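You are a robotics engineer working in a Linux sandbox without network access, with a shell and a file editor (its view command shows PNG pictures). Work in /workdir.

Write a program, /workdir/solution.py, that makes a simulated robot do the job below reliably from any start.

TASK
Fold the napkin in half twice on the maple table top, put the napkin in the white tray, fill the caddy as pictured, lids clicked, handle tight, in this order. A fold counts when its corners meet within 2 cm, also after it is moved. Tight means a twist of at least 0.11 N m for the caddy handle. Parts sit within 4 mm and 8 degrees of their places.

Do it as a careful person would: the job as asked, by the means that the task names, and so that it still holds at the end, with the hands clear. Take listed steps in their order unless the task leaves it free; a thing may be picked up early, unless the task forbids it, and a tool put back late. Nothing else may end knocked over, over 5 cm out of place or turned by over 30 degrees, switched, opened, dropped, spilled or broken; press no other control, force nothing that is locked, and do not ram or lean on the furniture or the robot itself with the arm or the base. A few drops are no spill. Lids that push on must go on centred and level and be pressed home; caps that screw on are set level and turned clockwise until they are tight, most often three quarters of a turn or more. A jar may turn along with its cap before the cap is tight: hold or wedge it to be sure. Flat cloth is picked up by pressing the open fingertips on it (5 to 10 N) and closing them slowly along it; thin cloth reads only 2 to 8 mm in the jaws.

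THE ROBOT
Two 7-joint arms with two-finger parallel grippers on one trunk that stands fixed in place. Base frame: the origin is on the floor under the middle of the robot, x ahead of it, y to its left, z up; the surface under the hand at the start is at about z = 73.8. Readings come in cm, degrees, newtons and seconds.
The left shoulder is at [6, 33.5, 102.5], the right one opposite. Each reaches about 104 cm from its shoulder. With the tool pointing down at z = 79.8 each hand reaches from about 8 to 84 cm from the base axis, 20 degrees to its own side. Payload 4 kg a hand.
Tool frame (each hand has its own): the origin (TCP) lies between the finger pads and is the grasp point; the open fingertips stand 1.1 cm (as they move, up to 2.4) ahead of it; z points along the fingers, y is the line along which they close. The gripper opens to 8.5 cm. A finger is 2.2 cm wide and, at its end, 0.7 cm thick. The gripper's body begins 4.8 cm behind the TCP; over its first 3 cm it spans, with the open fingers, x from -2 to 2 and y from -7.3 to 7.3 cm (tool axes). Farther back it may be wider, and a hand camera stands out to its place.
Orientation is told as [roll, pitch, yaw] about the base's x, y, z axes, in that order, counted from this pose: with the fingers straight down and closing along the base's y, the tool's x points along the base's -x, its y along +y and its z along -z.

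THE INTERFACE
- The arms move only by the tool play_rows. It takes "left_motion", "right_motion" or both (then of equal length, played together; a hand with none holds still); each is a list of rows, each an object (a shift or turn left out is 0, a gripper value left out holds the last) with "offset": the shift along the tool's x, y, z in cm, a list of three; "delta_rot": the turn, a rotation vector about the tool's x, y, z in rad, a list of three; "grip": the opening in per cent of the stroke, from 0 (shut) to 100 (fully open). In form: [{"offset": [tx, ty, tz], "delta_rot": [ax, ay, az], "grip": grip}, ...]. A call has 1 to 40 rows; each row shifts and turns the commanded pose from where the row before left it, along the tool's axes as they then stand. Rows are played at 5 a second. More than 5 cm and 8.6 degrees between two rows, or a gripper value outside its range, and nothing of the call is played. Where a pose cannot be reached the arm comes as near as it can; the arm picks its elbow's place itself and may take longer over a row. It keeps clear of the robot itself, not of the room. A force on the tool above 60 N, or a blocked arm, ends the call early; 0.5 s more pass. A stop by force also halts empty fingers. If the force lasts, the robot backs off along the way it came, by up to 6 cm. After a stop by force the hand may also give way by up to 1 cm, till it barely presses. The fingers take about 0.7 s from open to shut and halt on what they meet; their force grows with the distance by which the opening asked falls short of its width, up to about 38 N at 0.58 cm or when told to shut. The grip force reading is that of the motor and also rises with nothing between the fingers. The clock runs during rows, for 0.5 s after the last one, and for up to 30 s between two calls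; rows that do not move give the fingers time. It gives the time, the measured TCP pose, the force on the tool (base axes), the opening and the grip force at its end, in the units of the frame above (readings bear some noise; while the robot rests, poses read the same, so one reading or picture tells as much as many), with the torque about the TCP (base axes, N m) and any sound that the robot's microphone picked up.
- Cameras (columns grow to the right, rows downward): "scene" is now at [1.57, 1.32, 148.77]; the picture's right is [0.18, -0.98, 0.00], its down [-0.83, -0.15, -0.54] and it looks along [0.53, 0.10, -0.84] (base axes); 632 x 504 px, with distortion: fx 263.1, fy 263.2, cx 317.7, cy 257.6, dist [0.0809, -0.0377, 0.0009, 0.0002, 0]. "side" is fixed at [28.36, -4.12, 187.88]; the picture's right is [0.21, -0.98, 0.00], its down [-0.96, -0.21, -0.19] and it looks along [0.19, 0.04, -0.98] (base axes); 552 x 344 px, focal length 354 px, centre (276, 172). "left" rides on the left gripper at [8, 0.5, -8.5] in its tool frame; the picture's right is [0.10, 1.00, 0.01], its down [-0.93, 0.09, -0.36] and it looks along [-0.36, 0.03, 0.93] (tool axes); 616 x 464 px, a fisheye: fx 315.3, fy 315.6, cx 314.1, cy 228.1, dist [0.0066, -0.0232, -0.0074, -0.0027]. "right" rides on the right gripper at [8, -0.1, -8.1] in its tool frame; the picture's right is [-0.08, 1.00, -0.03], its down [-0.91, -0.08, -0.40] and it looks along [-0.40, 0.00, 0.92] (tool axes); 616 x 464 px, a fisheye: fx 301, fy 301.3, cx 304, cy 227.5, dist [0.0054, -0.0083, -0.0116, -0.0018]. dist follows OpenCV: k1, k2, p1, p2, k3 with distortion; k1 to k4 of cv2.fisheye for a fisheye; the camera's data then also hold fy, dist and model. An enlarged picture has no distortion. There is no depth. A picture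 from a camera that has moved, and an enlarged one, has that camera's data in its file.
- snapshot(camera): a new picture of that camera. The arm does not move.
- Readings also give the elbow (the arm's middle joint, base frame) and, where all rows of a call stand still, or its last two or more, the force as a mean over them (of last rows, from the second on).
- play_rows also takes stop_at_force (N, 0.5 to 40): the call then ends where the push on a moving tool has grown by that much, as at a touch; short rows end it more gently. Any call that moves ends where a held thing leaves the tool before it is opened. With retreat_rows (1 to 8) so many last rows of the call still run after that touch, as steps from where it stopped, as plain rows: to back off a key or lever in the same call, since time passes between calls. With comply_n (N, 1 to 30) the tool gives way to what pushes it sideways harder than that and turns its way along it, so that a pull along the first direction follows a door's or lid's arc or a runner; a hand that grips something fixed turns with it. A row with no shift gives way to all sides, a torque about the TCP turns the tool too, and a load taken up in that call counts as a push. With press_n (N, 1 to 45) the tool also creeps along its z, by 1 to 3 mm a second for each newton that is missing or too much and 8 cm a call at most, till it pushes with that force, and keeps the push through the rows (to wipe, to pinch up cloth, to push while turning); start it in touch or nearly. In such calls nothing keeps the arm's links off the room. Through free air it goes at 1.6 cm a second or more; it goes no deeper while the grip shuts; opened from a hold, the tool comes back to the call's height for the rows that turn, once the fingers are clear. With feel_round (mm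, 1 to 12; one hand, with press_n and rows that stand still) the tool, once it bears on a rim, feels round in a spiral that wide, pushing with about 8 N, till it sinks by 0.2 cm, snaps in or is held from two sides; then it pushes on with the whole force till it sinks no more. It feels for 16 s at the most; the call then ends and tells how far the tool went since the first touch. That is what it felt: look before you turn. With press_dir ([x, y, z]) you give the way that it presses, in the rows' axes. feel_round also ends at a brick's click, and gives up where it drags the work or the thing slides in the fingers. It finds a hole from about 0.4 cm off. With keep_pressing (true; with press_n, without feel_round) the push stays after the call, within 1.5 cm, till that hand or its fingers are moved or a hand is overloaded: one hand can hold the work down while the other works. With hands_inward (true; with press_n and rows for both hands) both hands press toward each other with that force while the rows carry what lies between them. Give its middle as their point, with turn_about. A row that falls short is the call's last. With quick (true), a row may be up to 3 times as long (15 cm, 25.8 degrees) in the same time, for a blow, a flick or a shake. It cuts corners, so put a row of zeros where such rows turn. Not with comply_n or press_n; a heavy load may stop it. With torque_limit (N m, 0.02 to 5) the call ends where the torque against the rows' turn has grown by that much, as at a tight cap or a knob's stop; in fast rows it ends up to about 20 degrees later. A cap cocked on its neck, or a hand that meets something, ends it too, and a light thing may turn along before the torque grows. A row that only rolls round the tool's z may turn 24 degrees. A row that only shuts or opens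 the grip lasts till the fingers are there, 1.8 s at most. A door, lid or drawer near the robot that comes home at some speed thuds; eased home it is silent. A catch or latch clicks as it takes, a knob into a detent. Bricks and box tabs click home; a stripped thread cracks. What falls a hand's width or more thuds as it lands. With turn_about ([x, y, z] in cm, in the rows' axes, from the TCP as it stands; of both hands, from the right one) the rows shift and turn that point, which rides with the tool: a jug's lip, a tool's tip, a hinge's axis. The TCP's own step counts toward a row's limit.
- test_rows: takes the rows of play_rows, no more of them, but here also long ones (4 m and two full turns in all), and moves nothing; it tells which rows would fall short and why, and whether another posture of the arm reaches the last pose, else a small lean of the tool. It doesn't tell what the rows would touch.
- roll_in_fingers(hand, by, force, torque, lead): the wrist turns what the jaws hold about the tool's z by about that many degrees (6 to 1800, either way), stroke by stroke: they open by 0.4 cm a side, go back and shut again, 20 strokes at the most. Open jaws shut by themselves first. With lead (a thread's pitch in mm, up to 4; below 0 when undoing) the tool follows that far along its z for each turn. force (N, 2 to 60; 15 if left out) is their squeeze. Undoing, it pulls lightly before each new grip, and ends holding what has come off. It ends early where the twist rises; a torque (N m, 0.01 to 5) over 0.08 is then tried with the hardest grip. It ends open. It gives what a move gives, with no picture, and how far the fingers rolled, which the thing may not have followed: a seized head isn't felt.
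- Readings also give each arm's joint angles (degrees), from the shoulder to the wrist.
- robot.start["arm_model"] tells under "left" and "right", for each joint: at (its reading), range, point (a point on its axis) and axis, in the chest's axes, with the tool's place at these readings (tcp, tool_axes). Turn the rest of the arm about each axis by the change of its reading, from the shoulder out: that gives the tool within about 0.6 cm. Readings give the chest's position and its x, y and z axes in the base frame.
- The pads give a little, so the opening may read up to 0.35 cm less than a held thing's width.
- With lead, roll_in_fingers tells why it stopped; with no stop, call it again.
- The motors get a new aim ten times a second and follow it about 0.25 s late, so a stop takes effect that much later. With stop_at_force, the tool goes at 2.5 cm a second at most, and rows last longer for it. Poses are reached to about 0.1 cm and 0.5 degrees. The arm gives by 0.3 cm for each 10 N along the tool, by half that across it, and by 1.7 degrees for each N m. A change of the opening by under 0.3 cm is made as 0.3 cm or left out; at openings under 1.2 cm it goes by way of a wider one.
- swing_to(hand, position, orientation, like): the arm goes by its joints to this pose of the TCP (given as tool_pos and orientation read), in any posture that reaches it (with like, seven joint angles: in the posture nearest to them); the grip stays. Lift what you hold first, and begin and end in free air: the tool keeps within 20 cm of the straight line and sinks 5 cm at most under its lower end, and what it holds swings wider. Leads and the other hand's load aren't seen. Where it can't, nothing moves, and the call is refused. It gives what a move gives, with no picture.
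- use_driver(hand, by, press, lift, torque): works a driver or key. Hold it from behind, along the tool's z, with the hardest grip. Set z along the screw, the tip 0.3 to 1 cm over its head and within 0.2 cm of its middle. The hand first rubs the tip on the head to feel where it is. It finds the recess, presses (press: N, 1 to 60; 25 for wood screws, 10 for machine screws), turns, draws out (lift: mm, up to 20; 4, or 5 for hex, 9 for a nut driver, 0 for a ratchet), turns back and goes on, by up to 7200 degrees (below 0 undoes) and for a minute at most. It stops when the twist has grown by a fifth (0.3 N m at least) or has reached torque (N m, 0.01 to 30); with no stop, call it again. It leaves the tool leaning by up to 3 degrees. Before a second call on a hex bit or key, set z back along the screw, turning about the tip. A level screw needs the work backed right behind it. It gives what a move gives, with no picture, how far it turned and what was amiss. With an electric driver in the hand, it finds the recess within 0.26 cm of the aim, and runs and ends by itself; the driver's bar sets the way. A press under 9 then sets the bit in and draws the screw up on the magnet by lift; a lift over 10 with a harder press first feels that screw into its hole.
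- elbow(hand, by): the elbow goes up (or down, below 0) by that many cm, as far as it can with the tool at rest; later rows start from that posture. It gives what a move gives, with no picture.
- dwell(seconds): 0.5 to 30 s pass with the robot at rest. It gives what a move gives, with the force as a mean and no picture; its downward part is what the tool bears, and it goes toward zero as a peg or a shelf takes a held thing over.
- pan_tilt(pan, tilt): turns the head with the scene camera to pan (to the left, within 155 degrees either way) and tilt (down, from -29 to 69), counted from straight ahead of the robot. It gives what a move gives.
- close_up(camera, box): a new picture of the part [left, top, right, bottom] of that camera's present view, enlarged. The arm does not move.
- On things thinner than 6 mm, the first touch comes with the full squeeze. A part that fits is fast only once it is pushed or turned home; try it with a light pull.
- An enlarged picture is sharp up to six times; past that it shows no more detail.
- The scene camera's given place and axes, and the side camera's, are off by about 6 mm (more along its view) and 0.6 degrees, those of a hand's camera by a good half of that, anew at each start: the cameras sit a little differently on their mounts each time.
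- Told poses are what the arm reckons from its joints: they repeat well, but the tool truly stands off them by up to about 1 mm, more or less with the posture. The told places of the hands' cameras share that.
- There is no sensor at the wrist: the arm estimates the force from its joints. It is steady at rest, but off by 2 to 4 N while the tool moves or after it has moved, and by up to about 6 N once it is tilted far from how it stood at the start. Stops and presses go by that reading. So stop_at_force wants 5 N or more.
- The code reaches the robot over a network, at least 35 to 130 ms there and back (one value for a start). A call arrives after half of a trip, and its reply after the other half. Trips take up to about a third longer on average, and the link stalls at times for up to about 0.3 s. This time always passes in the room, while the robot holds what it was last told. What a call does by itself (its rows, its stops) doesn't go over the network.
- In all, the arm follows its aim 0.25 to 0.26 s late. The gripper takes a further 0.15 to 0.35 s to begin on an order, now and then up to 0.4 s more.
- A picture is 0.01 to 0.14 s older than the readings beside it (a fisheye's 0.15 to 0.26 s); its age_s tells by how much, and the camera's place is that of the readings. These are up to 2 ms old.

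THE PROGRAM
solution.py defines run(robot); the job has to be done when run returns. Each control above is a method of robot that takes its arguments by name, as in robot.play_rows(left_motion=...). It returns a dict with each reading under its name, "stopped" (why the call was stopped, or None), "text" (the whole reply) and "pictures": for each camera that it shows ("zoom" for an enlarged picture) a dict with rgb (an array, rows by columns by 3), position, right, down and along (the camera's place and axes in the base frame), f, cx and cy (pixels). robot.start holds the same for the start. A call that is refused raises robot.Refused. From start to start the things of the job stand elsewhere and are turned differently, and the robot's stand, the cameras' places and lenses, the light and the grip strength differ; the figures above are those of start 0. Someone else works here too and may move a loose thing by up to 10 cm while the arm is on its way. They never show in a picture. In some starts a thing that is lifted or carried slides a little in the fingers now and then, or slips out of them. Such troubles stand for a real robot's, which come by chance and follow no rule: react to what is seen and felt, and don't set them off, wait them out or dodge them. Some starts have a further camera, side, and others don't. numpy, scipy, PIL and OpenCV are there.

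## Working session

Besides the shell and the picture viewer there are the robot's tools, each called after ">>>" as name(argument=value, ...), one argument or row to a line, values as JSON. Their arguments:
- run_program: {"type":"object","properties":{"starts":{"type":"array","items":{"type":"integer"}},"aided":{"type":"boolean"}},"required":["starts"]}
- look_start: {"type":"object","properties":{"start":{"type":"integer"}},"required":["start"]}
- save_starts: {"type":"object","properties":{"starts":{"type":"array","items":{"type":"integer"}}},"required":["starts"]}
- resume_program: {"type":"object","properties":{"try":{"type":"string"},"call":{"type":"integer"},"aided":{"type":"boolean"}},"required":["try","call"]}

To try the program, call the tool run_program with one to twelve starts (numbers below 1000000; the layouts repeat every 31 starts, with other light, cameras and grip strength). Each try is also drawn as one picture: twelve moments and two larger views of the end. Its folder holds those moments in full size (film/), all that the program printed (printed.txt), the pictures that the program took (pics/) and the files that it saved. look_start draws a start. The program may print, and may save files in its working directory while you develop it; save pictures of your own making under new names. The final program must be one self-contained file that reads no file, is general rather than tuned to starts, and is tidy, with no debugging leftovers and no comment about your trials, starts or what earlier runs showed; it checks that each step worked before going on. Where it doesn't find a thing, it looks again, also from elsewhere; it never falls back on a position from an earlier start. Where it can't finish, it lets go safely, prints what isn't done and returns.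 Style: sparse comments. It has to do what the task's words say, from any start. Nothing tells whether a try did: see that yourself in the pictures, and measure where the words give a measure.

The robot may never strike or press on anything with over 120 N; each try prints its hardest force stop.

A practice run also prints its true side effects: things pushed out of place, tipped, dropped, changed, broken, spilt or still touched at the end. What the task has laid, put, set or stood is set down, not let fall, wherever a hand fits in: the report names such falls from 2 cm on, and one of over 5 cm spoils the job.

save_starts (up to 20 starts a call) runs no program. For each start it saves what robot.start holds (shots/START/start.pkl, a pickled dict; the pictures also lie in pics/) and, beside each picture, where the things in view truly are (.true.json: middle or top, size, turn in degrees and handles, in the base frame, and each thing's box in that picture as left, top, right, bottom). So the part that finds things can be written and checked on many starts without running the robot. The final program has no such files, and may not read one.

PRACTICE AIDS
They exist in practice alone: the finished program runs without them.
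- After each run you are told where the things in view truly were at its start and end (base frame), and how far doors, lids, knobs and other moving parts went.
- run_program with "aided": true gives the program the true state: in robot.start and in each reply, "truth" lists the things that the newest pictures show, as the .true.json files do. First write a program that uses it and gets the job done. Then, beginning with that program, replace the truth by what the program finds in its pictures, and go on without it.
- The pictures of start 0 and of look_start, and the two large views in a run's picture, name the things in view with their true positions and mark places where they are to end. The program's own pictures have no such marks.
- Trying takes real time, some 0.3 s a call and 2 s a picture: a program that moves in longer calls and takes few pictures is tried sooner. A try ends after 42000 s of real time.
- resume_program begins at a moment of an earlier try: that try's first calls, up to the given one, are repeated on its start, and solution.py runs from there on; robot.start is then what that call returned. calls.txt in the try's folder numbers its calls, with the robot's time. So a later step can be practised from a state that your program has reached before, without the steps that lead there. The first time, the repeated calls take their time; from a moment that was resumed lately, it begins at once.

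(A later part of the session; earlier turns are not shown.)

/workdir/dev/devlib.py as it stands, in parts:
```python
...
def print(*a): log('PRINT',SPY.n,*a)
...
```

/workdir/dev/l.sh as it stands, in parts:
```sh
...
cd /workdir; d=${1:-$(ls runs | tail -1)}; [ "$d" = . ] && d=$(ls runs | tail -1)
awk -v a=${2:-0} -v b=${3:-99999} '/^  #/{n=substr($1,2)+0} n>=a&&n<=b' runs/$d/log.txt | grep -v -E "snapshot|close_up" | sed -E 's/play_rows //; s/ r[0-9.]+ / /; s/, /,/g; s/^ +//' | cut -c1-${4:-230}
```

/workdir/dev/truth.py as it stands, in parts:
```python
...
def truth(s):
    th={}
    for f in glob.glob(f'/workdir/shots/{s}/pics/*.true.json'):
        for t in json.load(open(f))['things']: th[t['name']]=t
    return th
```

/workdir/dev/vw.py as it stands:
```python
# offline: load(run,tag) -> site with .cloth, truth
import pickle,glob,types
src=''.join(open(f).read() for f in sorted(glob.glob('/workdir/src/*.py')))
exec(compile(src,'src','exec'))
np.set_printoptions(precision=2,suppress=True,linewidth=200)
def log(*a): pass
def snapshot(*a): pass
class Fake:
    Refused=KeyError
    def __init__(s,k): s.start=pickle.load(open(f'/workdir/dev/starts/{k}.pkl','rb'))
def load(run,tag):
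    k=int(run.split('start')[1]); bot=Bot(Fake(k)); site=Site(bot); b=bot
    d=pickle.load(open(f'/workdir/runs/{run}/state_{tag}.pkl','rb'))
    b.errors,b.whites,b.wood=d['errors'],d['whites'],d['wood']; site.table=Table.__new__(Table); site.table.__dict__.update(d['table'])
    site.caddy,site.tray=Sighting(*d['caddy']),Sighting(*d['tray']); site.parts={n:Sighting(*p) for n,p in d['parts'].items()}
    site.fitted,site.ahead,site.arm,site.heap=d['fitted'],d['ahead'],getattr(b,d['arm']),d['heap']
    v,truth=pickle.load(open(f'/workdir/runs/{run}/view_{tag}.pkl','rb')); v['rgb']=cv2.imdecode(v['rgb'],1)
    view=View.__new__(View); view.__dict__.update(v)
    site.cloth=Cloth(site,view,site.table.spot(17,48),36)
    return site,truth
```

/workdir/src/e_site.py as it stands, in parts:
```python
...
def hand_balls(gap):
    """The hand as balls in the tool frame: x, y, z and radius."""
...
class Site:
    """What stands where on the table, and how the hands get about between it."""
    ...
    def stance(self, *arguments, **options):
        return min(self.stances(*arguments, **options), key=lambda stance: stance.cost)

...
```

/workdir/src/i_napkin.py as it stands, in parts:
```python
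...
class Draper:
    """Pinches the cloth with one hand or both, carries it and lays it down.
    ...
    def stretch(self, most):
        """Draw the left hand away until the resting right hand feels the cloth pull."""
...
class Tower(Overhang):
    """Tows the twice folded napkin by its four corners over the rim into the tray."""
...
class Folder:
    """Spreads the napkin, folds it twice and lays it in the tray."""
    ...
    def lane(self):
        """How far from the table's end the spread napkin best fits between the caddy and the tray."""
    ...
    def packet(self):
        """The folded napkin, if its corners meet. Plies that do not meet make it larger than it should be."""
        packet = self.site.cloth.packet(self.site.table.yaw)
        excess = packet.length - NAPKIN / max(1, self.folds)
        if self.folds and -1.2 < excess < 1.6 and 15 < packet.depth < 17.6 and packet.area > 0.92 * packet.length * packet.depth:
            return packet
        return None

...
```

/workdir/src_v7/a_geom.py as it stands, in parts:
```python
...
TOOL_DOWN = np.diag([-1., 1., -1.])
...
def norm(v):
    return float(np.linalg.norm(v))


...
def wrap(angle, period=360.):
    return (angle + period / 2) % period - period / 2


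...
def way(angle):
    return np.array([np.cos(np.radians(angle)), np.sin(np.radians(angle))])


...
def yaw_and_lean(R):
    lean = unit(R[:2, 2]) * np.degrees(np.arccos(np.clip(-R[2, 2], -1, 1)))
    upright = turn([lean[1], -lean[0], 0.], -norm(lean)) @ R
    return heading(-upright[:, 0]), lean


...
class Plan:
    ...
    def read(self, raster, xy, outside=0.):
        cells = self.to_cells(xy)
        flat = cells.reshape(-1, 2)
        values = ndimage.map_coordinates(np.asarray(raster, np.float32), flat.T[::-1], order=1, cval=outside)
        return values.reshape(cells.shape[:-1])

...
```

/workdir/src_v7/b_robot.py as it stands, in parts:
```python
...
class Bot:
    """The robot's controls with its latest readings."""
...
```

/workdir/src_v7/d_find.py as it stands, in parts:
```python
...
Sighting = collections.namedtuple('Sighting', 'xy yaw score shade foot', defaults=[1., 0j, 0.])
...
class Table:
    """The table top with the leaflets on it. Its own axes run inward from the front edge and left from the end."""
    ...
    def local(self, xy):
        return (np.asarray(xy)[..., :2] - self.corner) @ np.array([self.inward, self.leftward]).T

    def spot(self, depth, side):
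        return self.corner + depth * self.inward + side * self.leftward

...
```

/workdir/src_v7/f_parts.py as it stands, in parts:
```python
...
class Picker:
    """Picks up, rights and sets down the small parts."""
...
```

View /workdir/runs/103_start12/film.png

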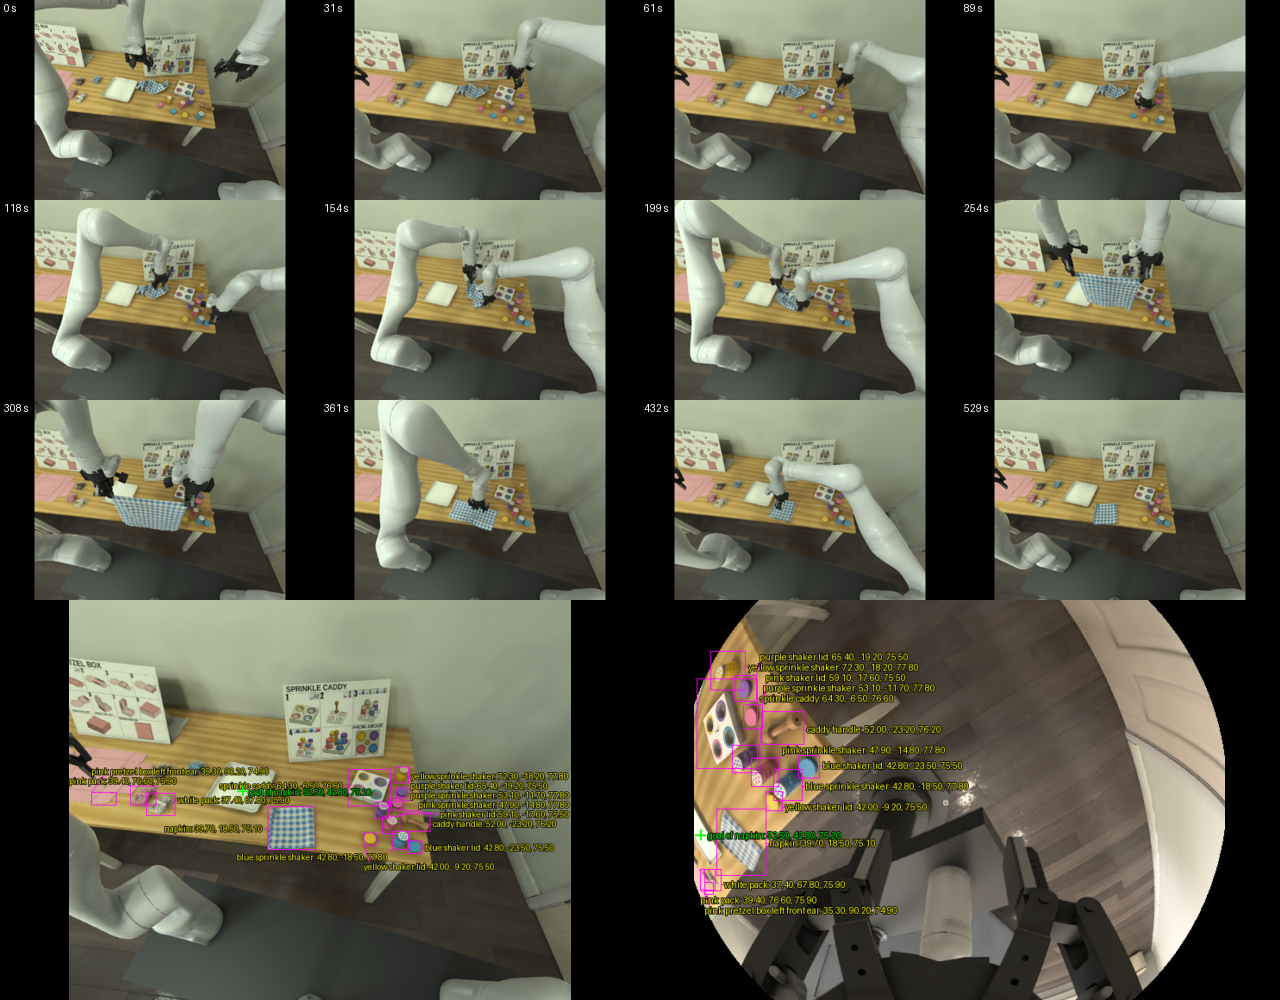

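```bash
cd /workdir && grep -h "^places" runs/103_start12/log.txt runs/103_start17/log.txt runs/103_start3/log.txt | uniq | cut -c1-150; cat > /tmp/a.py <<'E'
exec(open('dev/vw.py').read())
for run,tag,pos,ori in (('103_start12',16,[29.43,27.62,75.24],[74.0,0.1,-164.6]),('103_start12',16,[30.34,23.94,75.22],[74.2,0.6,-164.5]),('103_start17',13,None,None)):
    site,tr=load(run,tag); tb=site.table; b=site.bot
    T={t['name']:t for t in b.robot.start.get('truth',[])}
    print(run,'tz',tb.z,'yaw',tb.yaw,'Lsh',tb.local(b.left.shoulder),'Rsh',tb.local(b.right.shoulder),'tray',tb.local(site.tray.xy),wrap(site.tray.yaw-tb.yaw,90), T.get('maple table top'))
    d=Draper(site); p=site.cloth.packet(tb.yaw); tw=Tower(d,b.left,p.hem[0],p.yaw); st=tw.stance()
    print('stance',st.cost,st.pos,yaw_and_lean(st.axes),norm(yaw_and_lean(st.axes)[1]),'stretch',b.left.stretch(st.pos,st.axes))
    if pos:
        R=Rotation.from_euler('xyz',ori,degrees=True).as_matrix()@TOOL_DOWN
        B=hand_balls(6); C=pos+B[:,:3]@R.T
        for bb,c in zip(B,C):
            s=tb.local(c)[0]; h=c[2]-tb.z; r=np.hypot(max(0,-s),max(0,h))-bb[3]
            if r<1.6: print(bb,'s %.1f h %.1f room %.1f'%(s,h,r))
E
python3 /tmp/a.py; grep -n "#233\|^233" -A3 runs/103_start12/calls.txt | cut -c1-600
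```

```text
places 41.50111802539848 [324. 259. 341. 324. 196. 133. 324. 389. 395. 458. 484. 484. 530. 130. 128. 133. 136. 123.  79.  92. 229. 367. 423. 575. 691.
places 41.50111802539848 [ 76.  72.  68.  64.  58.  70. 111. 127. 126. 122. 127. 128. 123.]
places 40.56588408365981 [271. 334. 356. 261. 137. 171. 262. 309. 323. 339. 401. 445. 435. 150. 158. 155. 162. 160. 165. 219. 299. 331. 496. 519. 602.
places 40.56588408365981 [ 71.  73.  75.  76.  76. 109. 152. 142. 131. 135. 139. 142. 136.]
places 43.523025555702745 [289. 344. 407. 316. 240. 182. 292. 315. 225. 352. 364. 331. 364. 155. 154. 162. 165. 146. 110. 222. 463. 602. 568. 627. 731
places 43.523025555702745 [104. 110. 133. 134. 173. 174. 191. 184. 176. 168. 160. 158. 147.]
places 43.523025555702745 [104. 110. 133. 134. 173. 175. 192. 184. 176. 167. 161. 158. 147.]
places 43.523025555702745 [104. 110. 133. 134. 173. 174. 192. 184. 176. 168. 160. 158. 147.]
places 43.523025555702745 [104. 110. 133. 134. 173. 174. 191. 184. 176. 168. 160. 158. 147.]
places 43.523025555702745 [104. 110. 133. 134. 173. 175. 192. 184. 176. 167. 161. 158. 147.]
places 43.523025555702745 [104. 110. 133. 134. 173. 174. 192. 184. 176. 168. 160. 158. 147.]
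103_start12 tz 74.85002863392117 yaw 6.2312492018898995 Lsh [-25.36  65.07] Rsh [-32.52  -0.54] tray [22.   69.76] -7.591469572294876 {'name': 'maple table top', 'top': [63.3, 58.2, 74.8], 'size': [166.1, 67.5], 'yaw': -84.0}
stance 53.50532536265488 [30.64 23.03 75.12] (-164.99954411390314, array([ 19.41, -72.44])) 75.00000000000001 stretch 31.904888821524075
[ 0.7  -3.44  1.36  0.45] s -1.9 h -3.3 room 1.4
[ 0.7  -3.53  0.51  0.45] s -2.0 h -3.1 room 1.6
[  0.    0.  -12.    4.3] s -4.5 h 3.7 room 1.5
[ 8.6  0.  -9.7  2.2] s 4.4 h 3.1 room 0.9
[  5.5   0.  -18.    4.2] s 0.0 h 5.4 room 1.2
103_start12 tz 74.85002863392117 yaw 6.2312492018898995 Lsh [-25.36  65.07] Rsh [-32.52  -0.54] tray [22.   69.76] -7.591469572294876 {'name': 'maple table top', 'top': [63.3, 58.2, 74.8], 'size': [166.1, 67.5], 'yaw': -84.0}
stance 53.50532536265488 [30.64 23.03 75.12] (-164.99954411390314, array([ 19.41, -72.44])) 75.00000000000001 stretch 31.904888821524075
[ 0.7  -3.44  1.36  0.45] s -1.4 h -3.3 room 0.9
[ 0.7  -3.53  0.51  0.45] s -1.5 h -3.2 room 1.0
[ 0.7  -3.62 -0.39  0.45] s -1.6 h -3.0 room 1.2
[ 0.   -3.8  -1.59  1.1 ] s -2.5 h -2.9 room 1.4
[ 0.   -4.5  -3.39  1.6 ] s -2.8 h -3.0 room 1.2
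[ 0.  -4.7 -6.3  2. ] s -3.3 h -2.4 room 1.3
[ 0.  -1.6 -6.6  2. ] s -3.2 h 0.6 room 1.3
[  0.    0.  -12.    4.3] s -4.0 h 3.6 room 1.1
[ 8.6  0.  -9.7  2.2] s 4.8 h 3.1 room 0.9
[  5.5   0.  -18.    4.2] s 0.4 h 5.3 room 1.1
103_start17 tz 74.29003579242325 yaw -0.5098413682924247 Lsh [-27.23  78.64] Rsh [-26.64  12.64] tray [20.85 70.63] 9.369387822353048 {'name': 'maple table top', 'top': [67.6, 37.4, 74.3], 'size': [166.1, 67.5], 'yaw': -90.0}
stance 80.06498503433785 [30.35 -2.95 74.51] (-175.78809686372296, array([ 18.41, -72.7 ])) 74.99999999999999 stretch 27.139156820283446
233:233 486.3 s play_rows
234-234 487.4 s play_rows
235-235 490.0 s play_rows
236-236 491.8 s play_rows
```

```bash
cd /workdir && tail -5 runs/103_start12/printed.txt | cut -c1-400; grep -h "#235" runs/103_start12/log.txt; grep -h "stop_at_force': \(10\|15\|20\)" runs/0[89]*/log.txt runs/10*/log.txt | grep -E "g[56]\.[0-9]" | sed -E 's/play_rows //; s/ r[0-9.]+ / /; s/, /,/g; s/^ +//; s/: the force.*//' | cut -c1-170 | tail -40
```

```text
  #235 play_rows {'stop_at_force': 20} r1.6 t490.0 L [30.34, 23.94, 75.22] [74.2, 0.6, -164.5] F[2.5, 3.1, 2.7] g6.09 j[-74, 85, -26, 131, -45, 32, 94] stopped in row 5 (left hand): the force on the tool changed by as much as was asked; the commanded pose now lies on the row's line, as far along as th
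#135 {'stop_at_force': 10} t253.8 L [46.19,8.18,73.52] [55.1,0.1,-172.7] F[-0.2,4.0,-0.8] g5.96 j[-19,66,-25,118,-91,33,93] 
#190 {'stop_at_force': 10} t343.6 L [44.27,-7.75,73.57] [55.1,0.0,-171.8] F[0.5,4.2,-1.0] g6.01 j[26,61,3,117,-121,56,86] 
#234 {'stop_at_force': 10} t399.0 L [21.81,20.85,75.14] [73.9,0.1,-172.9] F[-1.3,-1.3,1.7] g6.0 j[-66,84,-10,138,-52,35,115] stopped in row 3 (left hand)
#173 {'stop_at_force': 10} t331.0 L [24.25,21.31,75.23] [74.0,0.3,-172.9] F[-2.3,0.1,-0.3] g5.96 j[-62,82,-11,135,-53,40,112] stopped in row 2 (left hand)
#174 {'stop_at_force': 10} t325.8 L [27.05,15.58,74.96] [79.6,19.6,-172.6] F[1.0,1.4,3.6] g5.99 j[-55,93,-14,135,-70,42,147] 
#186 {'stop_at_force': 10} t381.8 R [33.29,0.8,75.3] [-55.2,-0.3,176.3] F[-1.3,-0.5,-0.1] g6.04 j[10,62,-11,137,-124,55,115] 
#233 {'stop_at_force': 10} t486.3 L [29.43,27.62,75.24] [74.0,0.1,-164.6] F[1.9,3.0,4.1] g6.09 j[-74,80,-20,127,-40,41,91] stopped in row 3 (left hand)
#234 {'stop_at_force': 15} t487.4 L [29.45,27.42,75.3] [74.2,0.2,-164.8] F[3.1,0.4,5.4] g6.09 j[-74,80,-20,127,-40,41,91] stopped in row 2 (left hand)
#235 {'stop_at_force': 20} t490.0 L [30.34,23.94,75.22] [74.2,0.6,-164.5] F[2.5,3.1,2.7] g6.09 j[-74,85,-26,131,-45,32,94] stopped in row 5 (left hand)
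#154 {'stop_at_force': 10} t306.5 L [30.45,11.78,74.61] [73.7,0.7,-171.8] F[-0.6,4.2,3.6] g6.04 j[-67,104,-45,136,-63,2,108] stopped in row 2 (left hand)
#155 {'stop_at_force': 15} t308.5 L [30.83,9.43,74.67] [73.7,0.5,-171.2] F[-1.2,4.9,1.1] g6.04 j[-69,114,-52,136,-61,-11,105] stopped in row 4 (left hand)
#156 {'stop_at_force': 20} t310.4 L [31.1,6.53,74.75] [74.2,0.6,-171.4] F[-4.0,9.1,8.7] g6.04 j[-67,122,-58,136,-57,-20,103] 
#176 {'stop_at_force': 10} t352.5 R [28.33,-16.84,72.89] [-78.2,29.6,171.1] F[0.9,3.9,-0.8] g6.04 j[-64,97,-18,132,-66,35,153] 
```

```bash
cd /workdir && python3 - <<'E'
import cv2,numpy as np,glob
fs=sorted(glob.glob('runs/103_start12/film/*.png')); print(fs[7:9],cv2.imread(fs[7]).shape)
a=cv2.imread(fs[7]); b=cv2.imread(fs[8]); c=cv2.imread('start0/pics/000_side.png'); 
h,w=a.shape[:2]
A=cv2.resize(a[:h//2,w//8:w*3//4],None,fx=1.6,fy=1.6,interpolation=cv2.INTER_CUBIC); B=cv2.resize(b[h//10:h//10+h//2,w//8:w*3//4],None,fx=1.6,fy=1.6,interpolation=cv2.INTER_CUBIC)
cv2.imwrite('pics/m.png',np.hstack([A,B]))
E
ls runs/103_start12/pics | head -70 | tr '\n' ' '
```

```text
['runs/103_start12/film/07_254s.png', 'runs/103_start12/film/08_308s.png'] (400, 640, 3)
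000_left.json 000_left.png 000_right.json 000_right.png 000_scene.json 000_scene.png 000_side.json 000_side.png 004_scene.json 004_scene.png 005_zoom.json 005_zoom.png 006_zoom.json 006_zoom.png 007_zoom.json 007_zoom.png 008_zoom.json 008_zoom.png 009_zoom.json 009_zoom.png 010_zoom.json 010_zoom.png 011_zoom.json 011_zoom.png 012_zoom.json 012_zoom.png 020_right.json 020_right.png 022_right.json 022_right.png 025_right.json 025_right.png 027_right.json 027_right.png 030_right.json 030_right.png 035_right.json 035_right.png 044_right.json 044_right.png 049_right.json 049_right.png 058_right.json 058_right.png 063_right.json 063_right.png 071_right.json 071_right.png 076_right.json 076_right.png 093_zoom.json 093_zoom.png 111_zoom.json 111_zoom.png 131_zoom.json 131_zoom.png 151_zoom.json 151_zoom.png 153_zoom.json 153_zoom.png 160_scene.json 160_scene.png 161_zoom.json 161_zoom.png 162_zoom.json 162_zoom.png 163_zoom.json 163_zoom.png 164_zoom.json 164_zoom.png 
```

View /workdir/pics/m.png

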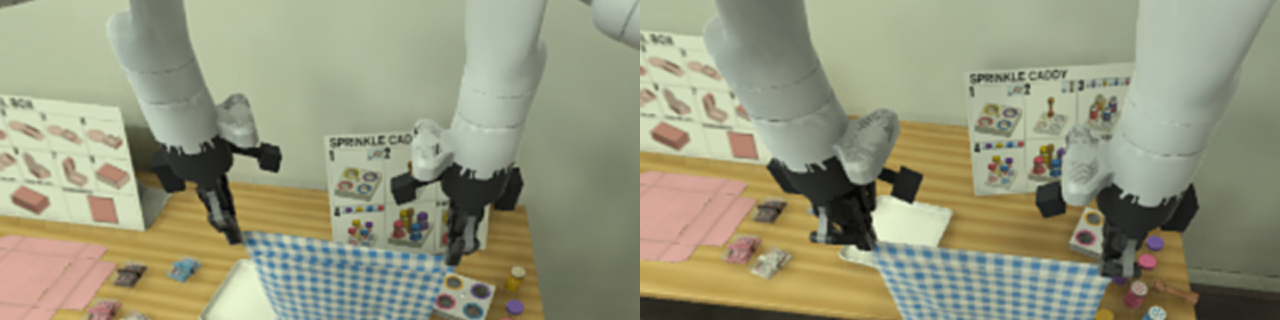

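```bash
cd /workdir && cat dev/truth.py; grep -n "class Table" -A62 src/d_find.py; grep -n "^Sighting\|^TRAY\|^CADDY" src/*.py; ls dev dev/starts | tr '\n' ' '
```

```text
import json,glob,pickle,numpy as np
def truth(s):
    th={}
    for f in glob.glob(f'/workdir/shots/{s}/pics/*.true.json'):
        for t in json.load(open(f))['things']: th[t['name']]=t
    return th
192:class Table:
193-    """The table top with the leaflets on it. Its own axes run inward from the front edge and left from the end."""
194-
195-    def __init__(self, view, z):
196-        self.z = z
197-        photo = Photo(view, view.on_plane(view.centre, z), 90, z, 0.4)
198-        warm = (photo.rgb.max(2) > 70) & is_warm(photo.tint)
199-        self.wood = np.median(photo.tint[warm].real) + 1j * np.median(photo.tint[warm].imag)
200-        wooden = (self.woodiness(photo.tint) > 0.55) & (photo.rgb.max(2) > 0.45 * np.median(photo.rgb[warm].max(1)))
201-        labels, count = ndimage.label(cv2.morphologyEx(wooden.astype(np.uint8), cv2.MORPH_OPEN, photo.disc(1.2)))
202-        top = labels == 1 + np.argmax(ndimage.sum(wooden, labels, np.arange(count) + 1))
203-        self._find_edges(view, photo.xy[top & ~ndimage.binary_erosion(top)])
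204-        self._find_boards(photo, wooden)
205-
206-    def woodiness(self, shade):
207-        return (shade * np.conj(self.wood)).real / abs(self.wood) ** 2
208-
209-    def _find_edges(self, view, border):
210-        def support(yaw):
211-            depths = border @ way(yaw)
212-            counts, bins = np.histogram(depths, np.arange(5, np.median(depths), 0.8))
213-            return counts.max(), yaw, bins[counts.argmax()] + 0.4
214-
215-        _, yaw, depth = max(support(yaw) for yaw in heading(view.axes[2]) + np.arange(-35, 35, 0.25))
216-        line = border[np.abs(border @ way(yaw) - depth) < 0.8]
217-        self.yaw = yaw - np.degrees(np.polyfit(line @ way(yaw + 90), line @ way(yaw), 1)[0])
218-        self.inward, self.leftward = way(self.yaw), way(self.yaw + 90)
219-        underside = view.on_plane(view.project(at(line.mean(0), self.z)), self.z - TABLE_THICKNESS)
220-        depths, sides = (border - underside) @ self.inward, border @ self.leftward
221-        ends = [sides[np.abs(depths - d) < 1].min() for d in range(4, 40, 2) if np.any(np.abs(depths - d) < 1)]
222-        self.corner = (underside @ self.inward) * self.inward + np.median(ends) * self.leftward
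223-
224-    def _find_boards(self, photo, wooden):
225-        paper = (np.abs(photo.tint) < 0.15) & (photo.rgb.min(2) > 50)
226-        along = 1j * np.arange(-BOARD_HALF, BOARD_HALF, 0.4)
227-        ends = np.r_[along[:8], along[-8:]]
228-        yaws = self.yaw + np.arange(-40, 41, 2)
229-        scores = []
230-        for spin in np.exp(1j * np.radians(yaws)):
231-            behind = photo.gather(paper, np.add.outer(np.r_[along, ends, ends], [0.4, 1.2, 2.]) * spin)
232-            before = photo.gather(wooden, np.add.outer(along, [-0.6, -1.4]) * spin)
233-            beside = photo.gather(wooden, (ends * 1.17 + 1) * spin)
234-            scores.append(behind * (0.7 * before + 0.3 * beside))
235-        depth = self.local(photo.xy)[..., 0]
236-        score = np.max(scores, 0) * (depth > 25) * (depth < TABLE_DEPTH - 8)
237-        self.boards = [(xy, yaws[np.argmax(scores, 0)[cell]]) for xy, cell, _ in photo.peaks(score, 0.55, 2, 35)]
238-
239-    def local(self, xy):
240-        return (np.asarray(xy)[..., :2] - self.corner) @ np.array([self.inward, self.leftward]).T
241-
242-    def spot(self, depth, side):
243-        return self.corner + depth * self.inward + side * self.leftward
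244-
245-    def in_view(self, view, xy, z, overhang=1.):
246-        """Which places lie over the table and are not hidden by a leaflet."""
247-        depth, side = np.moveaxis(self.local(xy), -1, 0)
248-        seen = (depth > -overhang) & (depth < TABLE_DEPTH) & (side > -1.5)
249-        for foot, yaw in self.boards:
250-            normal = at(way(yaw), -BOARD_SLOPE)
251-            behind = (xy - foot) @ normal[:2] + (z - self.z) * normal[2]
252-            share = behind / (behind - (view.eye - at(foot, self.z)) @ normal + 1e-9)
253-            across = (xy + (view.eye[:2] - xy) * share[..., None] - foot) @ way(yaw + 90)
254-            height = z + (view.eye[2] - z) * share - self.z
src/d_find.py:5:CADDY_HALF, CADDY_HEIGHT = 6.5, 2.4
src/d_find.py:6:TRAY_HALF, TRAY_HEIGHT = 10.75, 2.
src/d_find.py:15:CADDY = sum((RING.placed(well) for well in WELLS.values()), Outline.square(CADDY_HALF, 0.6))
src/d_find.py:16:TRAY = Outline.square(TRAY_HALF, 2.)
src/d_find.py:18:Sighting = collections.namedtuple('Sighting', 'xy yaw score shade foot', defaults=[1., 0j, 0.])
dev: __pycache__ base0.py br.sh br2.sh brief.sh c1.py c2.py c3.py c4.py c5.py calls.py cloth0.py d1.py devlib.py e1.py e10.py e11.py e12.py e13.py e14.py e2.py e3.py e4.py e5.py e6.py e7.py e8.py e9.py ed.py fk.py l.sh last.py last.sh lay.py lay2.py lg.sh lib8.py mk.sh mont.py n1.py n2.py n3.py n4.py n5.py off.py p1.py p2.py p3.py p4.py pv.py q1.py q2.py q3.py q4.py q5.py queue.json r1.py r2.py s.sh s1.sh s2.sh space.py sq.pkl starts states.py t1.py t2.py t3.py t4.py t5.py t6.py t7.py t8.py t9.py tail.py tips.py truth.py u1.py u2.py u3.py u4.py u5.py vw.py z.py  dev/starts: 0.pkl 1.pkl 10.pkl 103.pkl 108.pkl 115.pkl 12.pkl 122.pkl 123.pkl 14.pkl 17.pkl 19.pkl 2.pkl 22.pkl 23.pkl 25.pkl 29.pkl 3.pkl 7.pkl 8.pkl 98.pkl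 
```

```bash
cd /workdir && cat > dev/fake.py <<'E'
# offline site from the true places: fake(k)
exec(open('/workdir/dev/vw.py').read()); exec(open('/workdir/dev/truth.py').read())
class Fake2:
    Refused=KeyError
    def __init__(s,k): s.start=pickle.load(open(f'/workdir/shots/{k}/start.pkl','rb'))
def fake(k):
    T=truth(k); site=Site(Bot(Fake2(k))); t=T['maple table top']; tb=site.table=Table.__new__(Table)
    tb.z=t['top'][2]; tb.yaw=wrap(t['yaw']+90,180); tb.inward,tb.leftward=way(tb.yaw),way(tb.yaw+90)
    tb.corner=np.array(t['top'][:2])-tb.inward*t['size'][1]/2-tb.leftward*t['size'][0]/2; tb.boards=[]
    g=lambda n:Sighting(np.array((T[n].get('centre') or T[n]['top'])[:2]),T[n]['yaw'])
    site.caddy=g('sprinkle caddy'); site.tray=g([n for n in T if 'tray' in n][0])
    site.cloth=types.SimpleNamespace(spots=np.zeros((1,2)))
    site.arm=site.bot.right
    return site,Folder(Picker(site)),T
E
cat > /tmp/a.py <<'E'
exec(open('dev/fake.py').read())
for k in range(31):
    site,F,T=fake(k); tb=site.table; b=site.bot
    oth=sorted((tb.local(t['centre'])[1],tb.local(t['centre'])[0],n[:12]) for n,t in T.items() if 'centre' in t and tb.local(t['centre'])[1]>tb.local(site.tray.xy)[1]+1 and tb.local(t['centre'])[0]<14)
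    print(k,'yaw %d'%tb.yaw,'L',tb.local(b.left.shoulder).round(),'R',tb.local(b.right.shoulder).round(),'tray',tb.local(site.tray.xy).round(),round(wrap(site.tray.yaw-tb.yaw,90)),'cad',tb.local(site.caddy.xy).round(),'lane %d'%F.lane(),'ex %d'%tb.spot(0,F.lane())[0], ['%d,%d %s'%(o[1],o[0],o[2]) for o in oth[:1]])
E
python3 /tmp/a.py | sed 's/\. / /g; s/\.\]/]/g'
```

```text
0 yaw 5 L [-26  73] R [-32   8] tray [23 74] 42 cad [29 21] lane 43 ex 34 []
1 yaw 4 L [-31  84] R [-35  18] tray [15 68] 0 cad [28 19] lane 39 ex 39 []
2 yaw 7 L [-29  85] R [-37  19] tray [30 74] -39 cad [26 22] lane 44 ex 39 ['10,89 white pack']
3 yaw 6 L [-21  82] R [-28  17] tray [18 72] -14 cad [29 19] lane 42 ex 31 []
4 yaw -4 L [-34  84] R [-30  18] tray [15 74] 7 cad [25 23] lane 43 ex 37 []
5 yaw 7 L [-18  77] R [-26  12] tray [22 72] 4 cad [32 20] lane 42 ex 27 []
6 yaw 0 L [-34  73] R [-34   7] tray [26 71] 10 cad [33 23] lane 41 ex 39 []
7 yaw -3 L [-25  76] R [-21  10] tray [31 74] 36 cad [31 21] lane 44 ex 29 []
8 yaw 2 L [-24  74] R [-27   8] tray [16 73] -29 cad [29 23] lane 42 ex 31 []
9 yaw 3 L [-31  78] R [-35  12] tray [23 74] 36 cad [28 21] lane 43 ex 39 []
10 yaw -6 L [-44  82] R [-37  17] tray [12 76] 4 cad [26 20] lane 45 ex 45 []
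11 yaw 3 L [-30  78] R [-33  12] tray [19 72] -26 cad [31 21] lane 42 ex 37 []
12 yaw 6 L [-26  64] R [-33  -2] tray [21 69] -7 cad [28 19] lane 40 ex 34 []
13 yaw -6 L [-35  81] R [-28  16] tray [23 74] -22 cad [26 23] lane 45 ex 36 []
14 yaw -7 L [-45  78] R [-37  13] tray [31 68] -6 cad [28 20] lane 42 ex 46 []
15 yaw 3 L [-40  79] R [-43  13] tray [28 76] -15 cad [26 23] lane 47 ex 47 []
16 yaw -1 L [-30  79] R [-29  13] tray [25 76] 14 cad [26 15] lane 43 ex 35 []
17 yaw 0 L [-28  79] R [-28  13] tray [20 70] 9 cad [29 24] lane 40 ex 33 []
18 yaw 4 L [-37  79] R [-42  13] tray [29 73] 11 cad [26 23] lane 44 ex 45 []
19 yaw -4 L [-44  71] R [-40   5] tray [19 76] 16 cad [29 23] lane 44 ex 48 []
20 yaw -2 L [-40  75] R [-37  10] tray [16 75] 24 cad [27 20] lane 42 ex 44 []
21 yaw 6 L [-23  75] R [-30  10] tray [29 73] -4 cad [28 21] lane 45 ex 32 []
22 yaw 47 L [-21  66] R [-70  20] tray [30 75] 12 cad [27 16] lane 43 ex 36 []
23 yaw -2 L [-22  77] R [-20  11] tray [29 73] -11 cad [28 21] lane 45 ex 26 []
24 yaw -2 L [-33  66] R [-31   0] tray [23 74] -16 cad [25 22] lane 46 ex 38 []
25 yaw 2 L [-35  80] R [-37  14] tray [16 74] -15 cad [27 23] lane 45 ex 42 []
26 yaw -3 L [-37  79] R [-33  13] tray [17 70] -3 cad [30 17] lane 40 ex 40 []
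27 yaw 2 L [-26  66] R [-29  -0] tray [18 76] -17 cad [31 22] lane 46 ex 32 []
28 yaw 1 L [-39  79] R [-40  13] tray [34 78] -38 cad [30 20] lane 46 ex 45 []
29 yaw -3 L [-20  70] R [-17   4] tray [29 75] -29 cad [28 18] lane 42 ex 24 []
30 yaw 43 L [-19  66] R [-64  18] tray [27 73] 21 cad [31 22] lane 43 ex 34 []
```

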